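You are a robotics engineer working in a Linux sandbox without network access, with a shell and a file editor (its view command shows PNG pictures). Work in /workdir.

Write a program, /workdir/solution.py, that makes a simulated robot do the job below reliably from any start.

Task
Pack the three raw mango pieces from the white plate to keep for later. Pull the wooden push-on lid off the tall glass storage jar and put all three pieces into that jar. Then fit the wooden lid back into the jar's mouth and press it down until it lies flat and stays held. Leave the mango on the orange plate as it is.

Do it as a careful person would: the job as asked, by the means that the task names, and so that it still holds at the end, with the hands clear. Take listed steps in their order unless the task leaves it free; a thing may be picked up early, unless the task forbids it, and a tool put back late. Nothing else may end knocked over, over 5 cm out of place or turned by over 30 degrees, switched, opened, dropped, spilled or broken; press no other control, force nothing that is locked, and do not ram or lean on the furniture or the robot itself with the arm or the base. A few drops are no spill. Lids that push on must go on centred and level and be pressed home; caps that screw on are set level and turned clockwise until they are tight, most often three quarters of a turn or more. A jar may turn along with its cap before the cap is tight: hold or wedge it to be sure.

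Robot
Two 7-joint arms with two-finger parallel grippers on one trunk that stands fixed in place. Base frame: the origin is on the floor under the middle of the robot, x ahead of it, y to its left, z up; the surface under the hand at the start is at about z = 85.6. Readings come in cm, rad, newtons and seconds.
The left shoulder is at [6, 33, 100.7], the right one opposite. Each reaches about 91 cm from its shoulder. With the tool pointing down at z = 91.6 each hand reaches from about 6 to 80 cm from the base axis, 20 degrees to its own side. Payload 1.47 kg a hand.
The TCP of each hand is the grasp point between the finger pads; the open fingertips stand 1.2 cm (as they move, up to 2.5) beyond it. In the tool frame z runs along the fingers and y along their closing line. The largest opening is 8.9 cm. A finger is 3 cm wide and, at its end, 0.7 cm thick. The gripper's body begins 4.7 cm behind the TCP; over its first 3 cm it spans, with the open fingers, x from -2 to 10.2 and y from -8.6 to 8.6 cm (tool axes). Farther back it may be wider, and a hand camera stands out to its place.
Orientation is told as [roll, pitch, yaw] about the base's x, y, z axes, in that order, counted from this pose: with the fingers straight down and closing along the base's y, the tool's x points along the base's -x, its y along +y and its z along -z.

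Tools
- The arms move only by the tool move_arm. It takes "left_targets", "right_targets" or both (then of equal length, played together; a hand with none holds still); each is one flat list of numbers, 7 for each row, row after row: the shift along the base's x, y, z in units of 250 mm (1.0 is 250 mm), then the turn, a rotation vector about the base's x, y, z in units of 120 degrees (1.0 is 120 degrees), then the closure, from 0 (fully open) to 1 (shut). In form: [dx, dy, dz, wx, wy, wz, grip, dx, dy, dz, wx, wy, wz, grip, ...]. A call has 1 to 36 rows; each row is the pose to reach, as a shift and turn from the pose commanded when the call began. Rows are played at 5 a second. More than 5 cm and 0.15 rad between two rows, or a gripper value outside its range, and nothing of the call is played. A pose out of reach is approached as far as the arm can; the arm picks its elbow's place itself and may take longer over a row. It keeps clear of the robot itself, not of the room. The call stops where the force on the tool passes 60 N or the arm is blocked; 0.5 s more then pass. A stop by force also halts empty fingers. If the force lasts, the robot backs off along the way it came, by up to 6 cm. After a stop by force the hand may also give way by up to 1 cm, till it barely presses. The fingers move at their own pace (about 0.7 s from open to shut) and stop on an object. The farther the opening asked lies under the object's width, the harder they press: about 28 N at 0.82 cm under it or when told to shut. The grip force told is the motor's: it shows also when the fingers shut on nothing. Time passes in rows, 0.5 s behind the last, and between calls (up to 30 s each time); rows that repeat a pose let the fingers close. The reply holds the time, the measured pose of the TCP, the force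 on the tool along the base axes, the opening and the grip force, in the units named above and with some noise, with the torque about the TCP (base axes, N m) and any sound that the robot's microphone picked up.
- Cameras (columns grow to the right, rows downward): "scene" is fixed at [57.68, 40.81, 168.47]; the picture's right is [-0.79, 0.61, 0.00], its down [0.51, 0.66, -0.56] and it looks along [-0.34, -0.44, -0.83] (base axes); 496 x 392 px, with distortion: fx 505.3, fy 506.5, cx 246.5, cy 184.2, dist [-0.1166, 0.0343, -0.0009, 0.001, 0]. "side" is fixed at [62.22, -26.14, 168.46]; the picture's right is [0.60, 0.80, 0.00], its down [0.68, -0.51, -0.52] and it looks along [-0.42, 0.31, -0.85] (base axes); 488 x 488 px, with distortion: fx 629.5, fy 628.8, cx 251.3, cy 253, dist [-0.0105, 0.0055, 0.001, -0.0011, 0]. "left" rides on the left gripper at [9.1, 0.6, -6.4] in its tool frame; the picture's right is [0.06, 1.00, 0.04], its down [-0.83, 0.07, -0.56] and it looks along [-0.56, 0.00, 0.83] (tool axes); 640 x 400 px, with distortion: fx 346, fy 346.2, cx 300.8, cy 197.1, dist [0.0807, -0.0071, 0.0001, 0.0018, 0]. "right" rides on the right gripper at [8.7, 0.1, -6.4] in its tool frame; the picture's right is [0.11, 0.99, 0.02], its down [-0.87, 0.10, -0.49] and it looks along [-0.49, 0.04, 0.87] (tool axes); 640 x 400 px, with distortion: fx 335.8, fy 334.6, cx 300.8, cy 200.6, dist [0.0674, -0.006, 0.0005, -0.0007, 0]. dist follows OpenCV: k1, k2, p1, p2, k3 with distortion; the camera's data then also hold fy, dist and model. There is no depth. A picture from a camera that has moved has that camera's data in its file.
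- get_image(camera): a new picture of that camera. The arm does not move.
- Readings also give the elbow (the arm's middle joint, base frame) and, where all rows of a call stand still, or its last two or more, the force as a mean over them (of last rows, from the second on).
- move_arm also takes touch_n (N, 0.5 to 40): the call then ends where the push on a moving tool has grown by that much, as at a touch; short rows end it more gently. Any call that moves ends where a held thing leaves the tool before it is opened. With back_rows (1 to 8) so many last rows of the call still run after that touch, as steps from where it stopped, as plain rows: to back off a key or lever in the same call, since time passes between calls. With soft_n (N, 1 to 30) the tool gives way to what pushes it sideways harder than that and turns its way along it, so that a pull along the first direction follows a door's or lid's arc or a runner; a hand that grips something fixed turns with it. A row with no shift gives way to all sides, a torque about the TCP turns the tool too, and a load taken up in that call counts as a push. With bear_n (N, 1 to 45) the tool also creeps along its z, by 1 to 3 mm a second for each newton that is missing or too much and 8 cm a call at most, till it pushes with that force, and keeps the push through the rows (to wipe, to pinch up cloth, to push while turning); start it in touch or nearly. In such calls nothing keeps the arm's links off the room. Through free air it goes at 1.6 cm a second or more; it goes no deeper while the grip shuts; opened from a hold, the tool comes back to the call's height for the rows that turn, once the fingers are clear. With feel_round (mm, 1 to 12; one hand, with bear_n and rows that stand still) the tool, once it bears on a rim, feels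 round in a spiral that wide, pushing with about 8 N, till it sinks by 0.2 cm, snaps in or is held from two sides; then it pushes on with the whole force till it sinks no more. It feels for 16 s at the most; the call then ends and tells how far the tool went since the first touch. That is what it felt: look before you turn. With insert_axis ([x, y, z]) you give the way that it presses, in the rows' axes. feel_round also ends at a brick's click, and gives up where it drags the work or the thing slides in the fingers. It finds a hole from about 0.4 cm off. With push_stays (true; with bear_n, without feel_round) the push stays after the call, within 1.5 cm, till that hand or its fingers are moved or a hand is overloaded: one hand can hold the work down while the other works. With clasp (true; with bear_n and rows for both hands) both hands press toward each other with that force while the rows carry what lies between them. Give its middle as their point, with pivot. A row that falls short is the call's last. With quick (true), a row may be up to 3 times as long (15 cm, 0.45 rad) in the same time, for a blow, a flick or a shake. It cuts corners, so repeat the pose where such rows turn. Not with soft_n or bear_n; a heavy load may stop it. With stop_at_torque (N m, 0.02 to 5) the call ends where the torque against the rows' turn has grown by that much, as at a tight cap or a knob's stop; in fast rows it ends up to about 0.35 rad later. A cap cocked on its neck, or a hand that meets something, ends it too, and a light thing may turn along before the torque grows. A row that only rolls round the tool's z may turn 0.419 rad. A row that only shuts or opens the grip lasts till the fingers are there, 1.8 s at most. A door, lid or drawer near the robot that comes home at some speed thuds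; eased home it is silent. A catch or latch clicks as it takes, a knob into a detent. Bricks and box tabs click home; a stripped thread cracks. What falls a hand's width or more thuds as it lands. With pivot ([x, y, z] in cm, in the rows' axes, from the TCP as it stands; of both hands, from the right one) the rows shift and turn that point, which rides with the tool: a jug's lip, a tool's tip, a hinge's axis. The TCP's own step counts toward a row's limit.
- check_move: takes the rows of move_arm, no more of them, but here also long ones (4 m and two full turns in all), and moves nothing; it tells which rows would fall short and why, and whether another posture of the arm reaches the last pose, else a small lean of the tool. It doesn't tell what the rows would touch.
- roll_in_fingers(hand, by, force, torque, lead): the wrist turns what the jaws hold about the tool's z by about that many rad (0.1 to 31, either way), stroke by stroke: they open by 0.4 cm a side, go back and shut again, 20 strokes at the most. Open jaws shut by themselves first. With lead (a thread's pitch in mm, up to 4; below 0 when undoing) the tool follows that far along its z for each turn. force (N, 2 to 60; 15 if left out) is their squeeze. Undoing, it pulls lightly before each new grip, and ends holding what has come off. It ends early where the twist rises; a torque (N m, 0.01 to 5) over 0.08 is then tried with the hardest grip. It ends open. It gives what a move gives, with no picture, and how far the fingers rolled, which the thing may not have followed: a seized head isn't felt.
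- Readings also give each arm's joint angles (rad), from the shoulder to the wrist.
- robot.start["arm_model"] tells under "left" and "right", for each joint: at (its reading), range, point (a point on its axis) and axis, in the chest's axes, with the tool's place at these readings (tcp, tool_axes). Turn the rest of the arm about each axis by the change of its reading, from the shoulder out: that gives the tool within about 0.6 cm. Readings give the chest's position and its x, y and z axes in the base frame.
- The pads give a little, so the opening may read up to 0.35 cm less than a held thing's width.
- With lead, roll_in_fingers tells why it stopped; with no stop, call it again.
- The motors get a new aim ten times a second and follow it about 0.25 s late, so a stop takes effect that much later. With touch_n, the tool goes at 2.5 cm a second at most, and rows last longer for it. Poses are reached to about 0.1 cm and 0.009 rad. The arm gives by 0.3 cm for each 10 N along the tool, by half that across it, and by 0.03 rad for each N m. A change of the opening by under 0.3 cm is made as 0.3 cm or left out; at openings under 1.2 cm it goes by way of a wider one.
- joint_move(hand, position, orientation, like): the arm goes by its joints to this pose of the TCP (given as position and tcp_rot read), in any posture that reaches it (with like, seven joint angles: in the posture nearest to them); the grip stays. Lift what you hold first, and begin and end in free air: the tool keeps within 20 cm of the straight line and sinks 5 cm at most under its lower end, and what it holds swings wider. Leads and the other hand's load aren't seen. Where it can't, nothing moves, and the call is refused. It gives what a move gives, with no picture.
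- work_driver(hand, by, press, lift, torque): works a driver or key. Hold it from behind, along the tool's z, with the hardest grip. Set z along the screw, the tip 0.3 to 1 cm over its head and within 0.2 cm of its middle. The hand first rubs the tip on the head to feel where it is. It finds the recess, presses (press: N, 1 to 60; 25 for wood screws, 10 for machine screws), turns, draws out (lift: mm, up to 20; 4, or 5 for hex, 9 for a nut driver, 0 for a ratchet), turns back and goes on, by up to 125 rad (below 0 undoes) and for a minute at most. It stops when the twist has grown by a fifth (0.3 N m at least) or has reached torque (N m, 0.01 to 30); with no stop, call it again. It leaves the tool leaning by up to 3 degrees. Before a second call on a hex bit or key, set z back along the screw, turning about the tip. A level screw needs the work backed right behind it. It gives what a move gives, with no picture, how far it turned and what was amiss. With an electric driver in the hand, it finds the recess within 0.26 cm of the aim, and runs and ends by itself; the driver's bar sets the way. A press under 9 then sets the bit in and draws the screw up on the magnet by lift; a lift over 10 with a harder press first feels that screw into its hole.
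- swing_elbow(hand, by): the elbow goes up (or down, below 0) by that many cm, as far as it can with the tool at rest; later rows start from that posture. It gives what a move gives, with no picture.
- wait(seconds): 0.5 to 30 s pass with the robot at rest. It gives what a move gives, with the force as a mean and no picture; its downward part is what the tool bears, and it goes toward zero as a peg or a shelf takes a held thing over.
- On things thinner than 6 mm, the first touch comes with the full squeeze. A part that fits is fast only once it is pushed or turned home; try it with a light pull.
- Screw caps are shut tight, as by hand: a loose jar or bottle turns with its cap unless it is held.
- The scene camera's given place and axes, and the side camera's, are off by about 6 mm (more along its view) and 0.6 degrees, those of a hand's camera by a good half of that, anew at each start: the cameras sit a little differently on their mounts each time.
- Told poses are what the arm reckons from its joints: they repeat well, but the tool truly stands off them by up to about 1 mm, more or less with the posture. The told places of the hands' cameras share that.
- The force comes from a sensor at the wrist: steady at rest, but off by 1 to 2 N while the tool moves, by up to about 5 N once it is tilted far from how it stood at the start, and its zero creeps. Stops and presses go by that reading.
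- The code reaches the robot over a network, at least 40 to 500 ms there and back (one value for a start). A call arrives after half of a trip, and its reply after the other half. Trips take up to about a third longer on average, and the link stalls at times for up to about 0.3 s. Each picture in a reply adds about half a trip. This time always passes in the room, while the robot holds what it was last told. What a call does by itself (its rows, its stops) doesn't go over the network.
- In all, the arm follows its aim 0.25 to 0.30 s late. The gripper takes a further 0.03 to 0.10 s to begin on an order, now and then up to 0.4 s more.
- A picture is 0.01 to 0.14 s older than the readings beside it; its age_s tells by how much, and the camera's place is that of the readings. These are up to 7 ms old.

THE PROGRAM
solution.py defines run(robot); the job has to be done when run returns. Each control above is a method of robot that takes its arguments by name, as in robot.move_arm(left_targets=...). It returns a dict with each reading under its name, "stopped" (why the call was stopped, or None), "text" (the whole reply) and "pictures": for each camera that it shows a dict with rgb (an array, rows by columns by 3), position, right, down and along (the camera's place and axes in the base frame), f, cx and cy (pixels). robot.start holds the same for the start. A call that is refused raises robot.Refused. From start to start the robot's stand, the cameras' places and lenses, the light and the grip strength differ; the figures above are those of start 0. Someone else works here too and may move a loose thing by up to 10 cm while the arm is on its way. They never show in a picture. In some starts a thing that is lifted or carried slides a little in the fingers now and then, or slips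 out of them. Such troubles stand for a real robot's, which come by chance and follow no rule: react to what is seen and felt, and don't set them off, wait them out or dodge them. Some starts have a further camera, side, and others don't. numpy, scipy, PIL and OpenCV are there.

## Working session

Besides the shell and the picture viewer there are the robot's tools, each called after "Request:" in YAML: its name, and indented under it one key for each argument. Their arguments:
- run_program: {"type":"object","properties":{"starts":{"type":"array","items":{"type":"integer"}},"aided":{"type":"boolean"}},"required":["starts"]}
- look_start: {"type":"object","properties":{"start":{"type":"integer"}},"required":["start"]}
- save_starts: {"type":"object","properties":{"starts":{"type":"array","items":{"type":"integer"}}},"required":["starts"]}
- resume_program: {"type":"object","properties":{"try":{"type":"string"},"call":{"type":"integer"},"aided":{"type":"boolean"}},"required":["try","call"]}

Start 0 reads:
t: 0.0
left_position: [34.56, 18.38, 118.76]
left_tcp_rot: [0.002, 0.0, 0.0]
left_contact_force: [0.0, 0.0, 0.0]
left_moment: [0.0, 0.0, 0.0]
left_width: 8.89
left_gripper_force: 0.0
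left_joint angles: [0.709, -0.447, -0.155, 1.822, -0.07, 1.763, -2.588]
left_elbow: [0.49, 38.8, 129.4]
right_position: [38.07, -9.16, 121.66]
right_tcp_rot: [-0.002, 0.002, -0.001]
right_contact_force: [0.0, 0.0, 0.0]
right_moment: [0.0, 0.0, 0.0]
right_width: 8.89
right_gripper_force: 0.1
right_joint angles: [0.574, -0.141, 0.058, 1.464, 0.007, 1.82, -2.508]
right_elbow: [6.7, -32.21, 130.41]
chest position: [0.01, -0.01, 100.7]
chest axes: [[1.0, -0.0002, 0.0], [0.0002, 1.0, 0.0], [0.0, 0.0, 1.0]]
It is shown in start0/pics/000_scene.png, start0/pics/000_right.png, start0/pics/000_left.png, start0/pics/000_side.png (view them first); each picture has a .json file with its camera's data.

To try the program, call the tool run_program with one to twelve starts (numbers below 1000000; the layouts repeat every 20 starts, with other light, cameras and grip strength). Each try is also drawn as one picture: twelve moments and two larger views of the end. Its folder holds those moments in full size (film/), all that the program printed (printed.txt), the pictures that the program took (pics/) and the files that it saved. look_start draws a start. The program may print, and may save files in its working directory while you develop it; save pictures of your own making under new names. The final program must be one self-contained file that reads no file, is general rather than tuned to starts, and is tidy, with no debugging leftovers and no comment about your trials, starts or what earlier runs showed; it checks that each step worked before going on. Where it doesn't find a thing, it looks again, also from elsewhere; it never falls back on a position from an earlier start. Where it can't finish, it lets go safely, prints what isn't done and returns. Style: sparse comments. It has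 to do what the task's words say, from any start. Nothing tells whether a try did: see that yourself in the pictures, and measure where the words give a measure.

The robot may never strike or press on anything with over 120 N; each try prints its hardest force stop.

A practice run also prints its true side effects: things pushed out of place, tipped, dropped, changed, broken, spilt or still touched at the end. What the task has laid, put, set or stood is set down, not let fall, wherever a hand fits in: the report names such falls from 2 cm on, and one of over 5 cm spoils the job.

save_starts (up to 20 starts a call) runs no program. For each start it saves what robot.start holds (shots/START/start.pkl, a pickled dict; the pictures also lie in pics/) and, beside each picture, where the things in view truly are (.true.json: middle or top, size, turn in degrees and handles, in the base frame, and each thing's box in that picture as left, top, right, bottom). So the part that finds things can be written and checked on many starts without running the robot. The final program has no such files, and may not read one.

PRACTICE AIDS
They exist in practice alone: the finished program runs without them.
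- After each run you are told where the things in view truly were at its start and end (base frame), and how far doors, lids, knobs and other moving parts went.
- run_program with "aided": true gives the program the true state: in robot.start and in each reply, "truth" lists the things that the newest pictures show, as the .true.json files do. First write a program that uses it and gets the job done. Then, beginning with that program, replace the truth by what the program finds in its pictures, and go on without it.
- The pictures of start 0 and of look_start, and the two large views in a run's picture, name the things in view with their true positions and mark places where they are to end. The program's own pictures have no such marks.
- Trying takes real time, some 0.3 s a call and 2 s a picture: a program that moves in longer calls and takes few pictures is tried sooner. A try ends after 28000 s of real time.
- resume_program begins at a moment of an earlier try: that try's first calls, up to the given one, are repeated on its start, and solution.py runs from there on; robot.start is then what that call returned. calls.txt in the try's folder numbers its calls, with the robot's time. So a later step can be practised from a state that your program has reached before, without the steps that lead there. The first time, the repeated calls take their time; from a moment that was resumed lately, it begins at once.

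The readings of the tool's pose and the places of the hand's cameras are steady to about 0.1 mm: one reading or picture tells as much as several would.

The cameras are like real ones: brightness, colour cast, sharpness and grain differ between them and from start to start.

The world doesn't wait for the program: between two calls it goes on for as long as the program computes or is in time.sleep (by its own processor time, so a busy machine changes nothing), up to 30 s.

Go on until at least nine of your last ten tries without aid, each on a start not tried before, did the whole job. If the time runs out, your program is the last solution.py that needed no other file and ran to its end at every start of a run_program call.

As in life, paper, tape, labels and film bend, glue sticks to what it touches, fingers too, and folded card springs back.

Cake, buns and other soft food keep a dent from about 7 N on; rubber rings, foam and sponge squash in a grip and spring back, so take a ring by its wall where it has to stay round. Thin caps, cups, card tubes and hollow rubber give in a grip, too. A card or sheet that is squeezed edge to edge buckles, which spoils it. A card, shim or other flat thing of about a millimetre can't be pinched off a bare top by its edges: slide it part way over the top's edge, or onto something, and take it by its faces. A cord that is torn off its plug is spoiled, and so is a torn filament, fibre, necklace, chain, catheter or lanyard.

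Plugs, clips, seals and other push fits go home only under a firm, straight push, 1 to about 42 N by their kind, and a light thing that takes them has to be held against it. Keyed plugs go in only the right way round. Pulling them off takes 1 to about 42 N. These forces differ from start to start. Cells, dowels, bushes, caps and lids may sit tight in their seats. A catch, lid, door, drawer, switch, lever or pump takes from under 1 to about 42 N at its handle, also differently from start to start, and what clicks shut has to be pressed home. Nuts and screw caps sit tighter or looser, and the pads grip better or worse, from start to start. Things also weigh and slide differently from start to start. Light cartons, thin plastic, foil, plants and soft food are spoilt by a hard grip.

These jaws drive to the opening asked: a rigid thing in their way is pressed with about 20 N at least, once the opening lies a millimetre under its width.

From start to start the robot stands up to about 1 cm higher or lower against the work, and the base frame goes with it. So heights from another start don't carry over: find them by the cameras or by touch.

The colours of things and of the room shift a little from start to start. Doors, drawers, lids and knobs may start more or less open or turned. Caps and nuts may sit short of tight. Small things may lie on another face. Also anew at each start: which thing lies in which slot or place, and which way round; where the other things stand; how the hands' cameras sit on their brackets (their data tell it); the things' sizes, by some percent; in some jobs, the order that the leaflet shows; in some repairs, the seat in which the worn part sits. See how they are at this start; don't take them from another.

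View /workdir/start0/pics/000_scene.png

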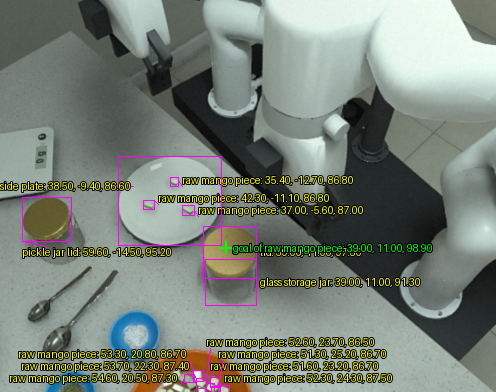

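View /workdir/start0/pics/000_right.png

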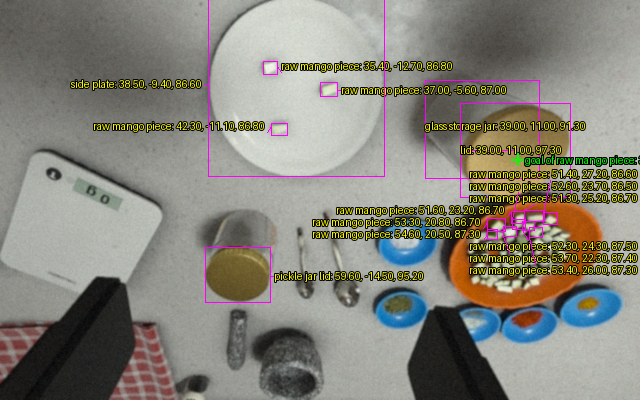

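View /workdir/start0/pics/000_left.png

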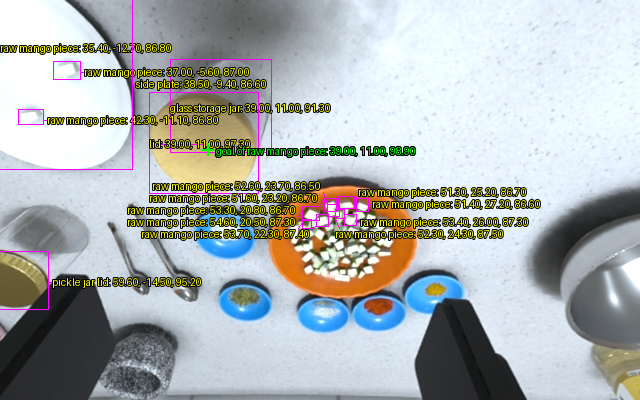

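View /workdir/start0/pics/000_side.png

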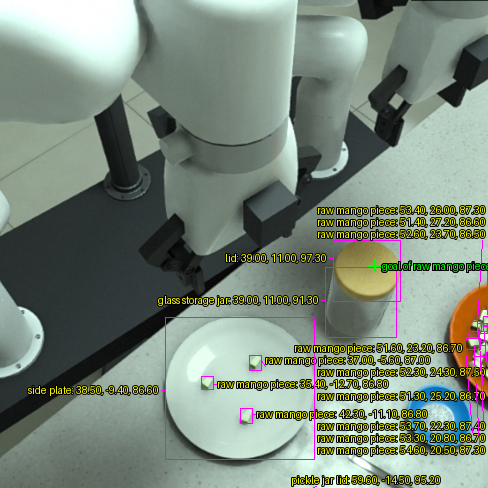

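```bash
cd /workdir; ls -laR . | head -50; for f in start0/pics/*.json; do echo $f; cat $f; echo; done; nproc; free -g; python3 -c "import cv2,scipy,numpy,sys;print(cv2.__version__,scipy.__version__,numpy.__version__,sys.version)"; pip list 2>/dev/null
```

```text
.:
total 16
drwxr-xr-x  4 agent agent 4096 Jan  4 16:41 .
drwxr-xr-x 22 root  root  4096 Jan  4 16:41 ..
drwxr-xr-x  2 agent agent 4096 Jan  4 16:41 pics
drwxr-xr-x  3 agent agent 4096 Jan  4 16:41 start0

./pics:
total 8
drwxr-xr-x 2 agent agent 4096 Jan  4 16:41 .
drwxr-xr-x 4 agent agent 4096 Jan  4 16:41 ..

./start0:
total 12
drwxr-xr-x 3 agent agent 4096 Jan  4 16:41 .
drwxr-xr-x 4 agent agent 4096 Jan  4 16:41 ..
drwxr-xr-x 2 agent agent 4096 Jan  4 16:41 pics

./start0/pics:
total 1396
drwxr-xr-x 2 agent agent   4096 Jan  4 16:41 .
drwxr-xr-x 3 agent agent   4096 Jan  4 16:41 ..
-rw-r--r-- 1 agent agent    274 Jan  1  1970 000_left.json
-rw-r--r-- 1 agent agent 363429 Jan  1  1970 000_left.png
-rw-r--r-- 1 agent agent    275 Jan  1  1970 000_right.json
-rw-r--r-- 1 agent agent 417925 Jan  1  1970 000_right.png
-rw-r--r-- 1 agent agent    272 Jan  1  1970 000_scene.json
-rw-r--r-- 1 agent agent 286492 Jan  1  1970 000_scene.png
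-rw-r--r-- 1 agent agent    273 Jan  1  1970 000_side.json
-rw-r--r-- 1 agent agent 330530 Jan  1  1970 000_side.png
start0/pics/000_left.json
{"position": [25.54, 18.95, 125.19], "right": [-0.0601, 0.9976, -0.0363], "down": [0.828, 0.0701, 0.5563], "along": [0.5574, 0.0033, -0.8302], "f": 346.0, "cx": 300.8, "cy": 197.1, "fy": 346.2, "dist": [0.0807, -0.0071, 0.0001, 0.0018, 0], "model": "radial", "age_s": 0.102}
start0/pics/000_right.json
{"position": [29.44, -9.09, 128.12], "right": [-0.1086, 0.9939, -0.0189], "down": [0.8688, 0.1041, 0.4841], "along": [0.4831, 0.0362, -0.8749], "f": 335.8, "cx": 300.8, "cy": 200.6, "fy": 334.6, "dist": [0.0674, -0.006, 0.0005, -0.0007, 0], "model": "radial", "age_s": 0.103}
start0/pics/000_scene.json
{"position": [57.68, 40.81, 168.47], "right": [-0.7915, 0.6112, 0.0], "down": [0.5081, 0.6579, -0.5559], "along": [-0.3398, -0.44, -0.8312], "f": 505.3, "cx": 246.5, "cy": 184.2, "fy": 506.5, "dist": [-0.1166, 0.0343, -0.0009, 0.001, 0], "model": "radial", "age_s": 0.119}
start0/pics/000_side.json
{"position": [62.22, -26.14, 168.46], "right": [0.5997, 0.8002, 0.0], "down": [0.6816, -0.5108, -0.524], "along": [-0.4193, 0.3142, -0.8517], "f": 629.5, "cx": 251.3, "cy": 253.0, "fy": 628.8, "dist": [-0.0105, 0.0055, 0.001, -0.0011, 0], "model": "radial", "age_s": 0.108}
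2
               total        used        free      shared  buff/cache   available
Mem:               3           0           3           0           0           3
Swap:              0           0           0
4.12.0 1.16.1 2.3.5 3.13.15 (main, Aug  5 2026, 12:25:43) [GCC 15.3.0]
```

Request:
save_starts:
  starts: [0,1,2,3,4,5,6,7,8,9,10,11,12,13,14,15,16,17,18,19]

```text
shots/0: start.pkl, pics/000_scene.true.json, pics/000_right.true.json, pics/000_left.true.json, pics/000_side.true.json
shots/1: start.pkl, pics/000_scene.true.json, pics/000_right.true.json, pics/000_left.true.json, pics/000_side.true.json
shots/2: start.pkl, pics/000_scene.true.json, pics/000_right.true.json, pics/000_left.true.json, pics/000_side.true.json
shots/3: start.pkl, pics/000_scene.true.json, pics/000_right.true.json, pics/000_left.true.json, pics/000_side.true.json
shots/4: start.pkl, pics/000_scene.true.json, pics/000_right.true.json, pics/000_left.true.json, pics/000_side.true.json
shots/5: start.pkl, pics/000_scene.true.json, pics/000_right.true.json, pics/000_left.true.json, pics/000_side.true.json
shots/6: start.pkl, pics/000_scene.true.json, pics/000_right.true.json, pics/000_left.true.json, pics/000_side.true.json
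shots/7: start.pkl, pics/000_scene.true.json, pics/000_right.true.json, pics/000_left.true.json, pics/000_side.true.json
shots/8: start.pkl, pics/000_scene.true.json, pics/000_right.true.json, pics/000_left.true.json, pics/000_side.true.json
shots/9: start.pkl, pics/000_scene.true.json, pics/000_right.true.json, pics/000_left.true.json, pics/000_side.true.json
shots/10: start.pkl, pics/000_scene.true.json, pics/000_right.true.json, pics/000_left.true.json, pics/000_side.true.json
shots/11: start.pkl, pics/000_scene.true.json, pics/000_right.true.json, pics/000_left.true.json, pics/000_side.true.json
shots/12: start.pkl, pics/000_scene.true.json, pics/000_right.true.json, pics/000_left.true.json, pics/000_side.true.json
shots/13: start.pkl, pics/000_scene.true.json, pics/000_right.true.json, pics/000_left.true.json, pics/000_side.true.json
shots/14: start.pkl, pics/000_scene.true.json, pics/000_right.true.json, pics/000_left.true.json, pics/000_side.true.json
shots/15: start.pkl, pics/000_scene.true.json, pics/000_right.true.json, pics/000_left.true.json, pics/000_side.true.json
shots/16: start.pkl, pics/000_scene.true.json, pics/000_right.true.json, pics/000_left.true.json, pics/000_side.true.json
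shots/17: start.pkl, pics/000_scene.true.json, pics/000_right.true.json, pics/000_left.true.json, pics/000_side.true.json
shots/18: start.pkl, pics/000_scene.true.json, pics/000_right.true.json, pics/000_left.true.json, pics/000_side.true.json
shots/19: start.pkl, pics/000_scene.true.json, pics/000_right.true.json, pics/000_left.true.json, pics/000_side.true.json
```

```bash
cd /workdir; ls shots/0 shots/0/pics; cat shots/0/pics/000_right.true.json | head -c 5000; python3 -c "
import pickle
d=pickle.load(open('shots/0/start.pkl','rb'))
for k,v in d.items():
    if k=='pictures':
        for c,p in v.items(): print(c,{a:(b if a!='rgb' else b.shape) for a,b in p.items()})
    else: print(k,repr(v))
"
```

```text
shots/0:
pics
start.pkl

shots/0/pics:
000_left.json
000_left.png
000_left.true.json
000_right.json
000_right.png
000_right.true.json
000_scene.json
000_scene.png
000_scene.true.json
000_side.json
000_side.png
000_side.true.json
{"time_s": 0.0, "things": [{"name": "glass storage jar", "centre": [39.0, 11.0, 91.3], "size": [8.5, 8.5, 11.4], "yaw": -77.0, "tilt": 0, "foot_top_z": [85.6, 97.0], "box": [425, 80, 539, 178]}, {"name": "raw mango piece", "centre": [37.0, -5.6, 87.0], "size": [2.1, 1.0, 1.4], "yaw": -69.0, "tilt": 0, "foot_top_z": [86.3, 87.7], "box": [320, 82, 337, 96]}, {"name": "raw mango piece", "centre": [42.3, -11.1, 86.8], "size": [2.1, 1.2, 1.1], "yaw": -69.0, "tilt": 0, "foot_top_z": [86.3, 87.3], "box": [271, 123, 287, 135]}, {"name": "raw mango piece", "centre": [35.4, -12.7, 86.8], "size": [1.6, 1.2, 1.1], "yaw": -69.0, "tilt": 0, "foot_top_z": [86.3, 87.4], "box": [263, 61, 277, 74]}, {"name": "lid", "centre": [39.0, 11.0, 97.3], "size": [8.5, 8.5, 2.5], "yaw": -77.0, "tilt": 0, "foot_top_z": [96.1, 98.6], "box": [460, 103, 570, 197]}, {"name":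 "pickle jar lid", "centre": [59.6, -14.5, 95.2], "size": [8.1, 8.0, 1.2], "yaw": -114.0, "tilt": 0, "foot_top_z": [94.6, 95.8], "box": [205, 247, 270, 302]}, {"name": "side plate", "centre": [38.5, -9.4, 86.6], "size": [20.0, 19.7, 2.0], "yaw": -69.0, "tilt": 0, "foot_top_z": [85.6, 87.6], "box": [208, -3, 384, 176]}, {"name": "raw mango piece", "centre": [52.3, 24.3, 87.5], "size": [1.2, 1.1, 0.9], "yaw": 97.0, "tilt": 21, "foot_top_z": [86.8, 88.1], "box": [522, 221, 534, 230]}, {"name": "raw mango piece", "centre": [51.6, 23.2, 86.7], "size": [1.5, 1.1, 1.3], "yaw": -68.0, "tilt": 5, "foot_top_z": [86.0, 87.4], "box": [511, 211, 524, 223]}, {"name": "raw mango piece", "centre": [51.3, 25.2, 86.7], "size": [1.9, 1.0, 1.3], "yaw": 117.0, "tilt": 12, "foot_top_z": [86.0, 87.5], "box": [524, 210, 544, 221]}, {"name": "raw mango piece", "centre": [53.7, 22.3, 87.4], "size": [1.5, 1.0, 1.1], "yaw": 113.0, "tilt": 74, "foot_top_z": [86.8, 88.1], "box": [503, 226, 516, 236]}, {"name": "raw mango piece", "centre": [53.3, 20.8, 86.7], "size": [2.0, 1.3, 1.1], "yaw": -118.0, "tilt": 9, "foot_top_z": [85.9, 87.4], "box": [487, 218, 505, 231]}, {"name": "raw mango piece", "centre": [54.6, 20.5, 87.3], "size": [1.4, 1.1, 1.3], "yaw": -149.0, "tilt": 56, "foot_top_z": [86.3, 88.3], "box": [487, 229, 497, 239]}, {"name": "raw mango piece", "centre": [52.6, 23.7, 86.5], "size": [1.6, 1.1, 1.1], "yaw": -64.0, "tilt": 0, "foot_top_z": [86.0, 87.1], "box": [512, 219, 525, 229]}, {"name": "raw mango piece", "centre": [51.4, 27.2, 86.6], "size": [1.7, 1.0, 1.0], "yaw": 67.0, "tilt": 6, "foot_top_z": [86.0, 87.2], "box": [543, 212, 557, 224]}, {"name": "raw mango piece", "centre": [53.4, 26.0, 87.3], "size": [1.3, 1.0, 1.1], "yaw": -13.0, "tilt": 40, "foot_top_z": [86.5, 88.1], "box": [529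, 227, 542, 237]}]}stopped None
text 't: 0.0\nleft_position: [34.56, 18.38, 118.76]\nleft_tcp_rot: [0.002, 0.0, 0.0]\nleft_contact_force: [0.0, 0.0, 0.0]\nleft_moment: [0.0, 0.0, 0.0]\nleft_width: 8.89\nleft_gripper_force: 0.0\nleft_joint angles: [0.709, -0.447, -0.155, 1.822, -0.07, 1.763, -2.588]\nleft_elbow: [0.49, 38.8, 129.4]\nright_position: [38.07, -9.16, 121.66]\nright_tcp_rot: [-0.002, 0.002, -0.001]\nright_contact_force: [0.0, 0.0, 0.0]\nright_moment: [0.0, 0.0, 0.0]\nright_width: 8.89\nright_gripper_force: 0.1\nright_joint angles: [0.574, -0.141, 0.058, 1.464, 0.007, 1.82, -2.508]\nright_elbow: [6.7, -32.21, 130.41]\nchest position: [0.01, -0.01, 100.7]\nchest axes: [[1.0, -0.0002, 0.0], [0.0002, 1.0, 0.0], [0.0, 0.0, 1.0]]'
t 0.0
left_position [34.56, 18.38, 118.76]
left_tcp_rot [0.002, 0.0, 0.0]
left_contact_force [0.0, 0.0, 0.0]
left_moment [0.0, 0.0, 0.0]
left_width 8.89
left_gripper_force 0.0
left_joint angles [0.709, -0.447, -0.155, 1.822, -0.07, 1.763, -2.588]
left_elbow [0.49, 38.8, 129.4]
right_position [38.07, -9.16, 121.66]
right_tcp_rot [-0.002, 0.002, -0.001]
right_contact_force [0.0, 0.0, 0.0]
right_moment [0.0, 0.0, 0.0]
right_width 8.89
right_gripper_force 0.1
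right_joint angles [0.574, -0.141, 0.058, 1.464, 0.007, 1.82, -2.508]
right_elbow [6.7, -32.21, 130.41]
chest position [0.01, -0.01, 100.7]
chest axes [[1.0, -0.0002, 0.0], [0.0002, 1.0, 0.0], [0.0, 0.0, 1.0]]
scene {'position': array([ 57.68,  40.81, 168.47]), 'right': array([-0.7915,  0.6112,  0.    ]), 'down': array([ 0.5081,  0.6579, -0.5559]), 'along': array([-0.3398, -0.44  , -0.8312]), 'f': 505.3, 'cx': 246.5, 'cy': 184.2, 'fy': 506.5, 'dist': array([-0.1166,  0.0343, -0.0009,  0.001 ,  0.    ]), 'model': 'radial', 'age_s': 0.119, 'rgb': (392, 496, 3)}
right {'position': array([ 29.44,  -9.09, 128.12]), 'right': array([-0.1086,  0.9939, -0.0189]), 'down': array([0.8688, 0.1041, 0.4841]), 'along': array([ 0.4831,  0.0362, -0.8749]), 'f': 335.8, 'cx': 300.8, 'cy': 200.6, 'fy': 334.6, 'dist': array([ 0.0674, -0.006 ,  0.0005, -0.0007,  0.    ]), 'model': 'radial', 'age_s': 0.103, 'rgb': (400, 640, 3)}
left {'position': array([ 25.54,  18.95, 125.19]), 'right': array([-0.0601,  0.9976, -0.0363]), 'down': array([0.828 , 0.0701, 0.5563]), 'along': array([ 0.5574,  0.0033, -0.8302]), 'f': 346.0, 'cx': 300.8, 'cy': 197.1, 'fy': 346.2, 'dist': array([ 0.0807, -0.0071,  0.0001,  0.0018,  0.    ]), 'model': 'radial', 'age_s': 0.102, 'rgb': (400, 640, 3)}
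side {'position': array([ 62.22, -26.14, 168.46]), 'right': array([0.5997, 0.8002, 0.    ]), 'down': array([ 0.6816, -0.5108, -0.524 ]), 'along': array([-0.4193,  0.3142, -0.8517]), 'f': 629.5, 'cx': 251.3, 'cy': 253.0, 'fy': 628.8, 'dist': array([-0.0105,  0.0055,  0.001 , -0.0011,  0.    ]), 'model': 'radial', 'age_s': 0.108, 'rgb': (488, 488, 3)}
arm_model {'left': {'at': [0.70825, -0.44733, -0.15603, 1.82177, -0.07051, 1.76296, -2.5878], 'range': [[-3.05433, 3.05433], [-2.02458, 2.05949], [-3.05433, 3.05433], [-0.05236, 3.15905], [-3.05433, 3.05433], [-1.65806, 3.10669], [-3.05433, 3.05433]], 'point': [[6.0, 33.0, 0.0], [6.0, 33.0, 0.0], [-3.63, 41.25, 26.42], [0.46, 38.82, 28.66], [28.08, 22.35, 42.76], [28.08, 22.35, 42.76], [34.54, 18.37, 33.05]], 'axis': [[0.0, 0.0, -1.0], [0.6505, 0.7595, 0.0], [0.3285, -0.2814, -0.9016], [0.5362, 0.8414, -0.0672], [-0.8347, 0.5168, -0.1901], [0.5261, 0.8504, 0.002], [-0.0003, -0.0021, 1.0]], 'slides': [False, False, False, False, False, False, False], 'tcp': [34.55, 18.4, 18.08], 'tool_axes': [[-1.0, 0.0002, -0.0003], [0.0002, 1.0, 0.0021], [0.0003, 0.0021, -1.0]]}, 'right': {'at': [0.57404, -0.14067, 0.0569, 1.46433, 0.00698, 1.81985, -2.50856], 'range': [[-3.05433, 3.05433], [-2.02458, 2.05949], [-3.05433, 3.05433], [-0.05236, 3.15905], [-3.05433, 3.05433], [-1.65806, 3.10669], [-3.05433, 3.05433]], 'point': [[6.0, -33.0, 0.0], [6.0, -33.0, 0.0], [2.55, -35.23, 29.01], [6.74, -32.16, 29.75], [31.96, -13.6, 45.63], [31.96, -13.6, 45.63], [38.09, -9.13, 35.92]], 'axis': [[0.0, 0.0, 1.0], [-0.5431, 0.8397, 0.0], [-0.1178, -0.0762, 0.9901], [-0.5895, 0.8077, -0.008], [0.7821, 0.5733, 0.2444], [-0.5909, 0.8067, -0.0013], [-0.0009, -0.0023, -1.0]], 'slides': [False, False, False, False, False, False, False], 'tcp': [38.07, -9.16, 20.94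], 'tool_axes': [[-1.0, 0.0008, 0.0009], [0.0008, 1.0, -0.0023], [-0.0009, -0.0023, -1.0]]}}
```

```bash
cd /workdir; mkdir -p dev; cat > dev/common.py <<'E'
import pickle,json,glob,os,numpy as np,cv2
def load(s):
    d=pickle.load(open(f'/workdir/shots/{s}/start.pkl','rb'))
    T={}
    for f in glob.glob(f'/workdir/shots/{s}/pics/*.true.json'):
        for t in json.load(open(f))['things']:
            T[(t['name'],tuple(t.get('centre',t.get('top',[0]))))]=t
    return d,list(T.values())
def get(T,n): return [t for t in T if t['name']==n]
E
cd dev; python3 -c "
from common import *
for s in range(20):
    d,T=load(s)
    print(s,list(d['pictures']),d['left_position'],d['right_position'],d['left_tcp_rot'],d['right_tcp_rot'])
    pl=get(T,'side plate')
    for t in T:
        if t['name']=='raw mango piece' and pl and np.hypot(*(np.array(t['centre'])-pl[0]['centre'])[:2])>10: continue
        print('    ',t['name'],t['centre'],t['size'],t['yaw'],t['tilt'],t['foot_top_z'])
for cam in ['left','right','scene']:
  for k in range(2):
    ims=[]
    for s in range(k*10,k*10+10):
        d,T=load(s); im=cv2.resize(d['pictures'][cam]['rgb'][:,:,::-1].copy(),(640,400)); cv2.putText(im,str(s),(5,25),0,1,(0,0,255),2); ims.append(im)
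    ims+= [ims[0]*0]*2
    cv2.imwrite(f'/tmp/m_{cam}{k}.png',np.vstack([np.hstack(ims[i:i+3]) for i in range(0,12,3)]))
"
```

```text
0 ['scene', 'right', 'left', 'side'] [34.56, 18.38, 118.76] [38.07, -9.16, 121.66] [0.002, 0.0, 0.0] [-0.002, 0.002, -0.001]
     glass storage jar [39.0, 11.0, 91.3] [8.5, 8.5, 11.4] -77.0 0 [85.6, 97.0]
     raw mango piece [37.0, -5.6, 87.0] [2.1, 1.0, 1.4] -69.0 0 [86.3, 87.7]
     raw mango piece [42.3, -11.1, 86.8] [2.1, 1.2, 1.1] -69.0 0 [86.3, 87.3]
     raw mango piece [35.4, -12.7, 86.8] [1.6, 1.2, 1.1] -69.0 0 [86.3, 87.4]
     lid [39.0, 11.0, 97.3] [8.5, 8.5, 2.5] -77.0 0 [96.1, 98.6]
     pickle jar lid [59.6, -14.5, 95.2] [8.1, 8.0, 1.2] -114.0 0 [94.6, 95.8]
     side plate [38.5, -9.4, 86.6] [20.0, 19.7, 2.0] -69.0 0 [85.6, 87.6]
1 ['scene', 'right', 'left', 'side'] [29.35, 12.86, 127.3] [34.94, -17.64, 120.23] [0.0, 0.0, -0.002] [0.0, 0.0, -0.002]
     glass storage jar [58.2, 4.7, 91.1] [8.5, 8.5, 11.4] -93.0 0 [85.4, 96.8]
     raw mango piece [55.2, -17.2, 86.7] [2.1, 1.0, 1.4] -77.0 0 [86.0, 87.4]
     raw mango piece [59.7, -23.4, 86.6] [2.1, 1.2, 1.1] -77.0 0 [86.0, 87.1]
     raw mango piece [52.6, -23.9, 86.6] [1.6, 1.2, 1.1] -77.0 0 [86.0, 87.2]
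     lid [58.2, 4.7, 97.1] [8.5, 8.5, 2.5] -93.0 0 [95.9, 98.4]
     side plate [56.1, -21.1, 86.4] [20.0, 19.7, 2.0] -77.0 0 [85.4, 87.4]
2 ['scene', 'right', 'left', 'side'] [31.58, 5.37, 125.56] [32.35, -21.96, 121.45] [0.0, 0.0, 0.0] [0.0, 0.0, 0.0]
     glass storage jar [40.6, -0.9, 92.5] [8.5, 8.5, 11.4] -88.0 0 [86.8, 98.2]
     raw mango piece [36.7, -18.7, 88.1] [2.1, 1.0, 1.4] -95.0 0 [87.4, 88.8]
     raw mango piece [39.1, -26.0, 87.9] [2.1, 1.2, 1.1] -95.0 0 [87.4, 88.5]
     raw mango piece [32.2, -24.3, 87.9] [1.6, 1.2, 1.1] -95.0 0 [87.4, 88.5]
     lid [40.6, -0.9, 98.5] [8.5, 8.5, 2.5] -88.0 0 [97.2, 99.7]
     side plate [36.4, -22.7, 87.8] [20.0, 19.7, 2.0] -95.0 0 [86.8, 88.8]
     pickle jar lid [55.6, -30.1, 96.3] [8.1, 8.0, 1.2] -79.0 0 [95.7, 96.9]
     pickle jar [55.6, -30.1, 91.7] [8.6, 8.6, 9.8] -79.0 0 [86.8, 96.6]
     teaspoon [58.5, -22.0, 87.5] [14.0, 2.9, 1.4] -20.0 0 [86.8, 88.2]
3 ['scene', 'right', 'left', 'side'] [29.95, 11.62, 128.87] [35.49, -16.54, 125.65] [0.0, 0.002, 0.004] [0.0, 0.0, 0.0]
     glass storage jar [36.3, 7.1, 92.5] [8.5, 8.5, 11.4] -112.0 0 [86.8, 98.2]
     raw mango piece [32.6, -12.0, 88.1] [2.1, 1.0, 1.4] -89.0 0 [87.4, 88.8]
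     raw mango piece [35.7, -19.1, 88.0] [2.1, 1.2, 1.1] -89.0 0 [87.4, 88.5]
     raw mango piece [28.7, -18.1, 88.0] [1.6, 1.2, 1.1] -89.0 0 [87.4, 88.6]
     lid [36.3, 7.1, 98.5] [8.5, 8.5, 2.5] -112.0 0 [97.2, 99.8]
     pickle jar lid [53.4, -23.5, 96.4] [8.1, 8.0, 1.2] -114.0 0 [95.8, 97.0]
     side plate [32.6, -16.1, 87.8] [20.0, 19.7, 2.0] -89.0 0 [86.8, 88.8]
     pickle jar [53.4, -23.5, 91.7] [8.6, 8.6, 9.8] -114.0 0 [86.8, 96.6]
     mixing spoon [52.6, -7.6, 87.7] [18.9, 3.9, 1.8] -12.0 0 [86.8, 88.6]
     teaspoon [54.9, -14.4, 87.5] [14.0, 2.9, 1.4] 3.0 0 [86.8, 88.2]
4 ['scene', 'right', 'left', 'side'] [29.41, 12.73, 126.46] [35.23, -17.04, 126.76] [0.001, 0.0, 0.0] [0.0, 0.003, -0.002]
     glass storage jar [40.4, 6.9, 90.9] [8.5, 8.5, 11.4] -83.0 0 [85.2, 96.6]
     raw mango piece [38.1, -14.2, 86.5] [2.1, 1.0, 1.4] -92.0 0 [85.8, 87.2]
     raw mango piece [40.8, -21.4, 86.4] [2.1, 1.2, 1.1] -92.0 0 [85.8, 86.9]
     raw mango piece [33.8, -20.1, 86.4] [1.6, 1.2, 1.1] -92.0 0 [85.8, 87.0]
     lid [40.4, 6.9, 96.9] [8.5, 8.5, 2.5] -83.0 0 [95.6, 98.2]
     pickle jar lid [58.8, -21.1, 94.7] [8.1, 8.0, 1.2] -98.0 0 [94.1, 95.3]
     side plate [37.9, -18.2, 86.2] [20.0, 19.7, 2.0] -92.0 0 [85.2, 87.2]
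     pickle jar [58.8, -21.1, 90.1] [8.6, 8.6, 9.8] -98.0 0 [85.2, 95.0]
5 ['scene', 'right', 'left', 'side'] [36.12, 15.06, 121.41] [37.59, -11.16, 122.54] [0.0, 0.0, -0.002] [0.002, 0.0, -0.002]
     glass storage jar [40.3, 8.9, 91.0] [8.5, 8.5, 11.4] -67.0 0 [85.3, 96.7]
     raw mango piece [41.4, -9.2, 86.6] [2.1, 1.0, 1.4] -91.0 0 [85.9, 87.3]
     raw mango piece [44.3, -16.4, 86.4] [2.1, 1.2, 1.1] -91.0 0 [85.9, 87.0]
     raw mango piece [37.3, -15.2, 86.5] [1.6, 1.2, 1.1] -91.0 0 [85.9, 87.0]
     lid [40.3, 8.9, 97.0] [8.5, 8.5, 2.5] -67.0 0 [95.7, 98.3]
     side plate [41.3, -13.3, 86.3] [20.0, 19.7, 2.0] -91.0 0 [85.3, 87.3]
     pickle jar lid [62.2, -16.8, 94.8] [8.1, 8.0, 1.2] -48.0 0 [94.2, 95.4]
6 ['scene', 'right', 'left', 'side'] [30.48, 9.97, 129.98] [34.11, -19.24, 124.98] [0.001, 0.002, 0.002] [0.002, -0.002, 0.0]
     glass storage jar [38.4, 4.5, 92.6] [8.5, 8.5, 11.4] -93.0 0 [86.9, 98.3]
     raw mango piece [38.2, -15.3, 88.2] [2.1, 1.0, 1.4] -88.0 0 [87.5, 88.9]
     raw mango piece [41.4, -22.3, 88.1] [2.1, 1.2, 1.1] -88.0 0 [87.5, 88.6]
     raw mango piece [34.4, -21.5, 88.1] [1.6, 1.2, 1.1] -88.0 0 [87.5, 88.7]
     lid [38.4, 4.5, 98.6] [8.5, 8.5, 2.5] -93.0 0 [97.3, 99.9]
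     side plate [38.3, -19.4, 87.9] [20.0, 19.7, 2.0] -88.0 0 [86.9, 88.9]
     pickle jar lid [59.9, -22.9, 96.4] [8.1, 8.0, 1.2] -30.0 0 [95.8, 97.0]
     pickle jar [59.9, -22.9, 91.8] [8.6, 8.6, 9.8] -30.0 0 [86.9, 96.7]
7 ['scene', 'right', 'left', 'side'] [31.86, 3.01, 116.27] [32.96, -21.18, 128.2] [0.0, 0.0, 0.0] [0.0, 0.0, 0.0]
     glass storage jar [39.5, -0.9, 91.5] [8.5, 8.5, 11.4] -103.0 0 [85.8, 97.2]
     raw mango piece [37.2, -19.1, 87.1] [2.1, 1.0, 1.4] -79.0 0 [86.4, 87.8]
     raw mango piece [41.5, -25.5, 86.9] [2.1, 1.2, 1.1] -79.0 0 [86.4, 87.5]
     raw mango piece [34.5, -25.8, 87.0] [1.6, 1.2, 1.1] -79.0 0 [86.4, 87.5]
     lid [39.5, -0.9, 97.5] [8.5, 8.5, 2.5] -103.0 0 [96.2, 98.7]
     raw mango piece [56.3, 7.3, 86.8] [1.5, 1.1, 1.3] -81.0 5 [86.1, 87.5]
     raw mango piece [57.2, 8.2, 87.6] [1.2, 1.1, 0.9] 84.0 21 [86.9, 88.3]
     raw mango piece [56.4, 9.3, 86.9] [1.9, 1.0, 1.3] 104.0 12 [86.1, 87.6]
     raw mango piece [58.1, 6.0, 87.6] [1.5, 1.0, 1.1] 100.0 74 [86.9, 88.3]
     raw mango piece [57.3, 4.6, 86.8] [2.0, 1.3, 1.1] -131.0 9 [86.1, 87.5]
     raw mango piece [58.6, 4.0, 87.4] [1.4, 1.1, 1.3] -161.0 56 [86.4, 88.4]
     raw mango piece [57.4, 7.6, 86.7] [1.6, 1.1, 1.1] -77.0 0 [86.1, 87.2]
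     raw mango piece [57.0, 11.3, 86.7] [1.7, 1.0, 1.0] 54.0 6 [86.1, 87.3]
     raw mango piece [57.7, 9.0, 86.7] [1.4, 1.0, 1.2] 169.0 0 [86.1, 87.3]
     raw mango piece [58.4, 6.4, 86.6] [2.0, 1.1, 1.0] -134.0 0 [86.1, 87.2]
     raw mango piece [58.6, 9.7, 87.4] [1.3, 1.0, 1.1] -26.0 40 [86.6, 88.2]
8 ['scene', 'right', 'left', 'side'] [30.95, 8.32, 124.34] [34.28, -18.98, 117.81] [0.0, 0.0, 0.0] [0.0, -0.002, 0.0]
     glass storage jar [36.6, 2.6, 90.8] [8.5, 8.5, 11.4] -85.0 0 [85.1, 96.5]
     raw mango piece [34.2, -17.6, 86.4] [2.1, 1.0, 1.4] -103.0 0 [85.7, 87.1]
     raw mango piece [35.5, -25.1, 86.2] [2.1, 1.2, 1.1] -103.0 0 [85.7, 86.8]
     raw mango piece [28.9, -22.5, 86.2] [1.6, 1.2, 1.1] -103.0 0 [85.7, 86.8]
     lid [36.6, 2.6, 96.8] [8.5, 8.5, 2.5] -85.0 0 [95.5, 98.0]
     pickle jar lid [54.2, -26.4, 94.6] [8.1, 8.0, 1.2] -88.0 0 [94.0, 95.2]
     side plate [33.3, -21.5, 86.1] [20.0, 19.7, 2.0] -103.0 0 [85.1, 87.1]
     pickle jar [54.2, -26.4, 90.0] [8.6, 8.6, 9.8] -88.0 0 [85.1, 94.9]
     teaspoon [55.4, -16.9, 85.8] [14.0, 2.9, 1.4] 5.0 0 [85.1, 86.5]
     salt dish [54.5, -1.8, 85.9] [8.5, 8.5, 1.7] -88.0 0 [85.1, 86.8]
     mixing spoon [58.0, -10.8, 85.9] [18.9, 3.9, 1.8] 5.0 0 [85.1, 86.8]
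9 ['scene', 'right', 'left', 'side'] [35.97, 15.44, 120.48] [35.9, -15.78, 120.7] [0.0, 0.0, 0.0] [-0.002, 0.0, -0.004]
     glass storage jar [38.0, 8.2, 91.2] [8.5, 8.5, 11.4] -92.0 0 [85.5, 96.9]
     raw mango piece [37.4, -10.8, 86.8] [2.1, 1.0, 1.4] -103.0 0 [86.1, 87.5]
     raw mango piece [38.8, -18.4, 86.7] [2.1, 1.2, 1.1] -103.0 0 [86.1, 87.2]
     raw mango piece [32.2, -15.8, 86.7] [1.6, 1.2, 1.1] -103.0 0 [86.1, 87.2]
     lid [38.0, 8.2, 97.2] [8.5, 8.5, 2.5] -92.0 0 [95.9, 98.5]
     side plate [36.5, -14.8, 86.5] [20.0, 19.7, 2.0] -103.0 0 [85.5, 87.5]
     pickle jar lid [59.2, -20.5, 95.0] [8.1, 8.0, 1.2] -34.0 0 [94.4, 95.6]
10 ['scene', 'right', 'left', 'side'] [36.45, 14.28, 122.24] [32.31, -22.16, 120.07] [0.0, 0.0, 0.0] [0.002, 0.0, 0.0]
     glass storage jar [38.5, 2.6, 92.4] [8.5, 8.5, 11.4] -89.0 0 [86.7, 98.1]
     raw mango piece [36.5, -15.1, 88.1] [2.1, 1.0, 1.4] -106.0 0 [87.4, 88.8]
     raw mango piece [37.5, -22.7, 87.9] [2.1, 1.2, 1.1] -106.0 0 [87.4, 88.5]
     raw mango piece [31.0, -19.8, 87.9] [1.6, 1.2, 1.1] -106.0 0 [87.4, 88.5]
     lid [38.5, 2.6, 98.5] [8.5, 8.5, 2.5] -89.0 0 [97.2, 99.7]
     side plate [35.4, -18.9, 87.7] [20.0, 19.7, 2.0] -106.0 0 [86.7, 88.7]
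     pickle jar lid [57.1, -24.2, 96.3] [8.1, 8.0, 1.2] -36.0 0 [95.7, 96.9]
     pickle jar [57.1, -24.2, 91.6] [8.6, 8.6, 9.8] -36.0 0 [86.7, 96.5]
11 ['scene', 'right', 'left', 'side'] [36.12, 15.36, 122.43] [29.99, -11.4, 127.8] [-0.002, -0.002, 0.002] [0.0, 0.0, -0.002]
     glass storage jar [35.0, 11.7, 91.2] [8.5, 8.5, 11.4] -69.0 0 [85.5, 96.9]
     raw mango piece [33.7, -8.8, 86.8] [2.1, 1.0, 1.4] -76.0 0 [86.1, 87.5]
     raw mango piece [38.3, -15.0, 86.7] [2.1, 1.2, 1.1] -76.0 0 [86.1, 87.2]
     raw mango piece [31.3, -15.6, 86.7] [1.6, 1.2, 1.1] -76.0 0 [86.1, 87.3]
     lid [35.0, 11.7, 97.2] [8.5, 8.5, 2.5] -69.0 0 [96.0, 98.5]
     raw mango piece [50.3, 22.5, 87.3] [1.2, 1.1, 0.9] 92.0 21 [86.7, 88.0]
     raw mango piece [51.5, 20.5, 87.3] [1.5, 1.0, 1.1] 108.0 74 [86.7, 88.0]
     raw mango piece [49.5, 21.5, 86.6] [1.5, 1.1, 1.3] -73.0 5 [85.9, 87.3]
     raw mango piece [52.3, 18.5, 87.2] [1.4, 1.1, 1.3] -153.0 56 [86.2, 88.2]
     raw mango piece [50.9, 18.9, 86.5] [2.0, 1.3, 1.1] -123.0 9 [85.8, 87.3]
     raw mango piece [49.3, 23.5, 86.6] [1.9, 1.0, 1.3] 112.0 12 [85.9, 87.4]
     raw mango piece [50.6, 21.9, 86.4] [1.6, 1.1, 1.1] -69.0 0 [85.9, 87.0]
     raw mango piece [51.5, 24.1, 87.1] [1.3, 1.0, 1.1] -18.0 40 [86.3, 87.9]
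     raw mango piece [50.7, 23.3, 86.5] [1.4, 1.0, 1.2] 177.0 0 [85.9, 87.1]
     raw mango piece [53.0, 22.6, 87.3] [1.4, 1.0, 1.0] 5.0 81 [86.4, 88.2]
     raw mango piece [51.7, 20.8, 86.4] [2.0, 1.1, 1.0] -126.0 0 [85.9, 86.9]
12 ['scene', 'right', 'left', 'side'] [36.29, 14.73, 119.98] [34.54, -18.32, 123.43] [0.002, 0.0, 0.002] [0.002, -0.002, 0.002]
     glass storage jar [40.1, 8.8, 90.7] [8.5, 8.5, 11.4] -96.0 0 [85.0, 96.4]
     raw mango piece [38.1, -13.1, 86.3] [2.1, 1.0, 1.4] -79.0 0 [85.6, 87.0]
     raw mango piece [42.4, -19.5, 86.2] [2.1, 1.2, 1.1] -79.0 0 [85.6, 86.7]
     raw mango piece [35.3, -19.8, 86.2] [1.6, 1.2, 1.1] -79.0 0 [85.6, 86.8]
     lid [40.1, 8.8, 96.7] [8.5, 8.5, 2.5] -96.0 0 [95.4, 98.0]
     side plate [38.9, -17.1, 86.0] [20.0, 19.7, 2.0] -79.0 0 [85.0, 87.0]
     pickle jar lid [62.3, -19.6, 94.5] [8.1, 8.0, 1.2] -98.0 0 [93.9, 95.1]
13 ['scene', 'right', 'left', 'side'] [46.25, 1.95, 123.29] [29.2, -26.1, 129.76] [0.0, 0.0, 0.0] [0.0, 0.0, 0.0]
     glass storage jar [35.2, -3.4, 92.6] [8.5, 8.5, 11.4] -81.0 0 [86.9, 98.3]
     raw mango piece [32.5, -21.9, 88.2] [2.1, 1.0, 1.4] -111.0 0 [87.5, 88.9]
     raw mango piece [32.8, -29.6, 88.0] [2.1, 1.2, 1.1] -111.0 0 [87.5, 88.6]
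     raw mango piece [26.6, -26.2, 88.0] [1.6, 1.2, 1.1] -111.0 0 [87.5, 88.6]
     lid [35.2, -3.4, 98.6] [8.5, 8.5, 2.5] -81.0 0 [97.3, 99.8]
     raw mango piece [52.5, 5.0, 88.7] [1.5, 1.0, 1.1] 101.0 74 [88.0, 89.3]
     raw mango piece [51.6, 7.2, 88.7] [1.2, 1.1, 0.9] 85.0 21 [88.0, 89.4]
     raw mango piece [53.0, 2.9, 88.5] [1.4, 1.1, 1.3] -161.0 56 [87.5, 89.5]
     raw mango piece [51.8, 3.5, 87.9] [2.0, 1.3, 1.1] -131.0 9 [87.2, 88.6]
     raw mango piece [54.3, 6.9, 88.6] [1.4, 1.0, 1.0] -3.0 81 [87.8, 89.5]
     raw mango piece [55.5, 6.0, 88.7] [1.4, 1.0, 1.1] 156.0 5 [88.1, 89.3]
     raw mango piece [50.7, 6.2, 87.9] [1.5, 1.1, 1.3] -80.0 5 [87.2, 88.6]
     raw mango piece [54.4, 8.8, 88.9] [1.6, 1.0, 1.3] -117.0 12 [88.1, 89.7]
     raw mango piece [53.0, 8.6, 88.5] [1.3, 1.0, 1.1] -25.0 40 [87.7, 89.3]
     raw mango piece [54.0, 0.6, 88.0] [2.1, 1.3, 1.2] -18.0 63 [87.1, 88.9]
     raw mango piece [55.0, 4.0, 88.2] [1.6, 1.3, 1.2] 39.0 56 [87.2, 89.2]
14 ['scene', 'right', 'left', 'side'] [31.09, 7.74, 124.88] [29.76, -25.44, 123.8] [0.0, 0.0, 0.0] [0.0, 0.0, 0.002]
     glass storage jar [39.3, -1.8, 91.3] [8.5, 8.5, 11.4] -76.0 0 [85.6, 97.0]
     raw mango piece [35.8, -20.6, 86.9] [2.1, 1.0, 1.4] -97.0 0 [86.2, 87.6]
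     raw mango piece [38.0, -28.0, 86.7] [2.1, 1.2, 1.1] -97.0 0 [86.2, 87.3]
     raw mango piece [31.1, -26.2, 86.8] [1.6, 1.2, 1.1] -97.0 0 [86.2, 87.3]
     lid [39.3, -1.8, 97.3] [8.5, 8.5, 2.5] -76.0 0 [96.0, 98.5]
     side plate [35.3, -24.6, 86.6] [20.0, 19.7, 2.0] -97.0 0 [85.6, 87.6]
     pickle jar lid [55.5, -30.7, 95.1] [8.1, 8.0, 1.2] -63.0 0 [94.5, 95.7]
     pickle jar [55.5, -30.7, 90.5] [8.6, 8.6, 9.8] -63.0 0 [85.6, 95.4]
15 ['scene', 'right', 'left', 'side'] [36.96, 12.9, 119.33] [34.46, -18.69, 120.84] [0.0, 0.0, 0.0] [0.0, -0.001, 0.0]
     glass storage jar [69.9, 6.4, 92.3] [8.5, 8.5, 11.4] -79.0 0 [86.6, 98.0]
     raw mango piece [66.8, -12.3, 88.0] [2.1, 1.0, 1.4] -79.0 0 [87.3, 88.7]
     raw mango piece [71.1, -18.7, 87.8] [2.1, 1.2, 1.1] -79.0 0 [87.3, 88.3]
     raw mango piece [64.0, -19.0, 87.8] [1.6, 1.2, 1.1] -79.0 0 [87.3, 88.4]
     lid [69.9, 6.4, 98.3] [8.5, 8.5, 2.5] -79.0 0 [97.1, 99.6]
16 ['scene', 'right', 'left', 'side'] [34.59, 18.19, 122.66] [30.48, -10.13, 126.88] [0.002, 0.002, -0.002] [0.0, 0.0, 0.0]
     glass storage jar [53.1, 8.5, 92.0] [8.5, 8.5, 11.4] -98.0 0 [86.3, 97.7]
     raw mango piece [49.4, -11.6, 87.6] [2.1, 1.0, 1.4] -84.0 0 [86.9, 88.3]
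     raw mango piece [53.1, -18.3, 87.5] [2.1, 1.2, 1.1] -84.0 0 [86.9, 88.0]
     raw mango piece [46.0, -18.0, 87.5] [1.6, 1.2, 1.1] -84.0 0 [86.9, 88.1]
     lid [53.1, 8.5, 98.0] [8.5, 8.5, 2.5] -98.0 0 [96.8, 99.3]
     side plate [49.8, -15.6, 87.3] [20.0, 19.7, 2.0] -84.0 0 [86.3, 88.3]
17 ['scene', 'right', 'left', 'side'] [36.56, 13.91, 124.24] [35.99, -15.47, 122.62] [-0.002, -0.002, 0.002] [0.0, -0.002, 0.0]
     glass storage jar [36.9, 5.5, 91.9] [8.5, 8.5, 11.4] -78.0 0 [86.2, 97.6]
     raw mango piece [35.6, -12.2, 87.5] [2.1, 1.0, 1.4] -70.0 0 [86.8, 88.2]
     raw mango piece [40.8, -17.9, 87.4] [2.1, 1.2, 1.1] -70.0 0 [86.8, 87.9]
     raw mango piece [33.9, -19.3, 87.4] [1.6, 1.2, 1.1] -70.0 0 [86.8, 87.9]
     lid [36.9, 5.5, 97.9] [8.5, 8.5, 2.5] -78.0 0 [96.6, 99.2]
     pickle jar lid [57.1, -19.6, 95.7] [8.1, 8.0, 1.2] -48.0 0 [95.1, 96.3]
     side plate [37.0, -16.0, 87.2] [20.0, 19.7, 2.0] -70.0 0 [86.2, 88.2]
     pickle jar [57.1, -19.6, 91.1] [8.6, 8.6, 9.8] -48.0 0 [86.2, 96.0]
18 ['scene', 'right', 'left', 'side'] [29.98, 11.32, 127.0] [33.85, -19.65, 123.11] [0.0, 0.0, -0.002] [-0.002, 0.0, -0.002]
     glass storage jar [39.5, 4.8, 91.4] [8.5, 8.5, 11.4] -89.0 0 [85.7, 97.1]
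     raw mango piece [39.4, -15.4, 87.0] [2.1, 1.0, 1.4] -96.0 0 [86.3, 87.7]
     raw mango piece [41.5, -22.8, 86.9] [2.1, 1.2, 1.1] -96.0 0 [86.3, 87.4]
     raw mango piece [34.7, -20.9, 86.9] [1.6, 1.2, 1.1] -96.0 0 [86.3, 87.5]
     lid [39.5, 4.8, 97.4] [8.5, 8.5, 2.5] -89.0 0 [96.1, 98.7]
     side plate [38.9, -19.4, 86.7] [20.0, 19.7, 2.0] -96.0 0 [85.7, 87.7]
     pickle jar lid [61.0, -22.4, 95.2] [8.1, 8.0, 1.2] -117.0 0 [94.6, 95.8]
     pickle jar [61.0, -22.4, 90.6] [8.6, 8.6, 9.8] -117.0 0 [85.7, 95.5]
19 ['scene', 'right', 'left', 'side'] [29.12, 13.45, 127.68] [35.44, -16.63, 119.62] [0.0, 0.0, 0.0] [0.0, 0.0, 0.002]
     glass storage jar [40.4, 7.5, 92.5] [8.5, 8.5, 11.4] -73.0 0 [86.8, 98.2]
     raw mango piece [38.4, -9.5, 88.1] [2.1, 1.0, 1.4] -97.0 0 [87.4, 88.8]
     raw mango piece [40.5, -16.9, 87.9] [2.1, 1.2, 1.1] -97.0 0 [87.4, 88.5]
     raw mango piece [33.7, -15.0, 88.0] [1.6, 1.2, 1.1] -97.0 0 [87.4, 88.5]
     lid [40.4, 7.5, 98.5] [8.5, 8.5, 2.5] -73.0 0 [97.2, 99.8]
     side plate [37.9, -13.5, 87.8] [20.0, 19.7, 2.0] -97.0 0 [86.8, 88.8]
     pickle jar lid [59.2, -19.3, 96.3] [8.1, 8.0, 1.2] -99.0 0 [95.7, 96.9]
     pickle jar [59.2, -19.3, 91.7] [8.6, 8.6, 9.8] -99.0 0 [86.8, 96.6]
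     teaspoon [59.8, -11.0, 87.5] [14.0, 2.9, 1.4] 4.0 0 [86.8, 88.2]Traceback (most recent call last):
  File "<string>", line 9, in <module>
    print('    ',t['name'],t['centre'],t['size'],t['yaw'],t['tilt'],t['foot_top_z'])
                                       ~^^^^^^^^
KeyError: 'size'
```

View /tmp/m_right0.png

```text
The path /tmp/m_right0.png does not exist. Please provide a valid path.
```

View /tmp/m_left0.png

```text
The path /tmp/m_left0.png does not exist. Please provide a valid path.
```

```bash
cd /workdir/dev; python3 -c "
from common import *
for s in range(20):
    d,T=load(s)
    for t in T:
        if 'size' not in t: print(s,t)
for cam in ['left','right','scene']:
  for k in range(2):
    ims=[]
    for s in range(k*10,k*10+10):
        d,T=load(s); im=cv2.resize(d['pictures'][cam]['rgb'][:,:,::-1].copy(),(640,400)); cv2.putText(im,str(s),(5,25),0,1,(0,0,255),2); ims.append(im)
    ims+= [ims[0]*0]*2
    cv2.imwrite(f'/tmp/m_{cam}{k}.png',np.vstack([np.hstack(ims[i:i+3]) for i in range(0,12,3)]))
"
```

```text
19 {'name': 'kitchen scale tare button', 'centre': [49.6, -45.5, 88.7], 'handles': [[49.6, -45.5, 88.8]], 'moves': 'slides', 'axis': [0.0, 0.0, -1.0], 'now': -0.0, 'shut_open': [0.0, 0.2], 'box': [7, 200, 20, 208]}
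```

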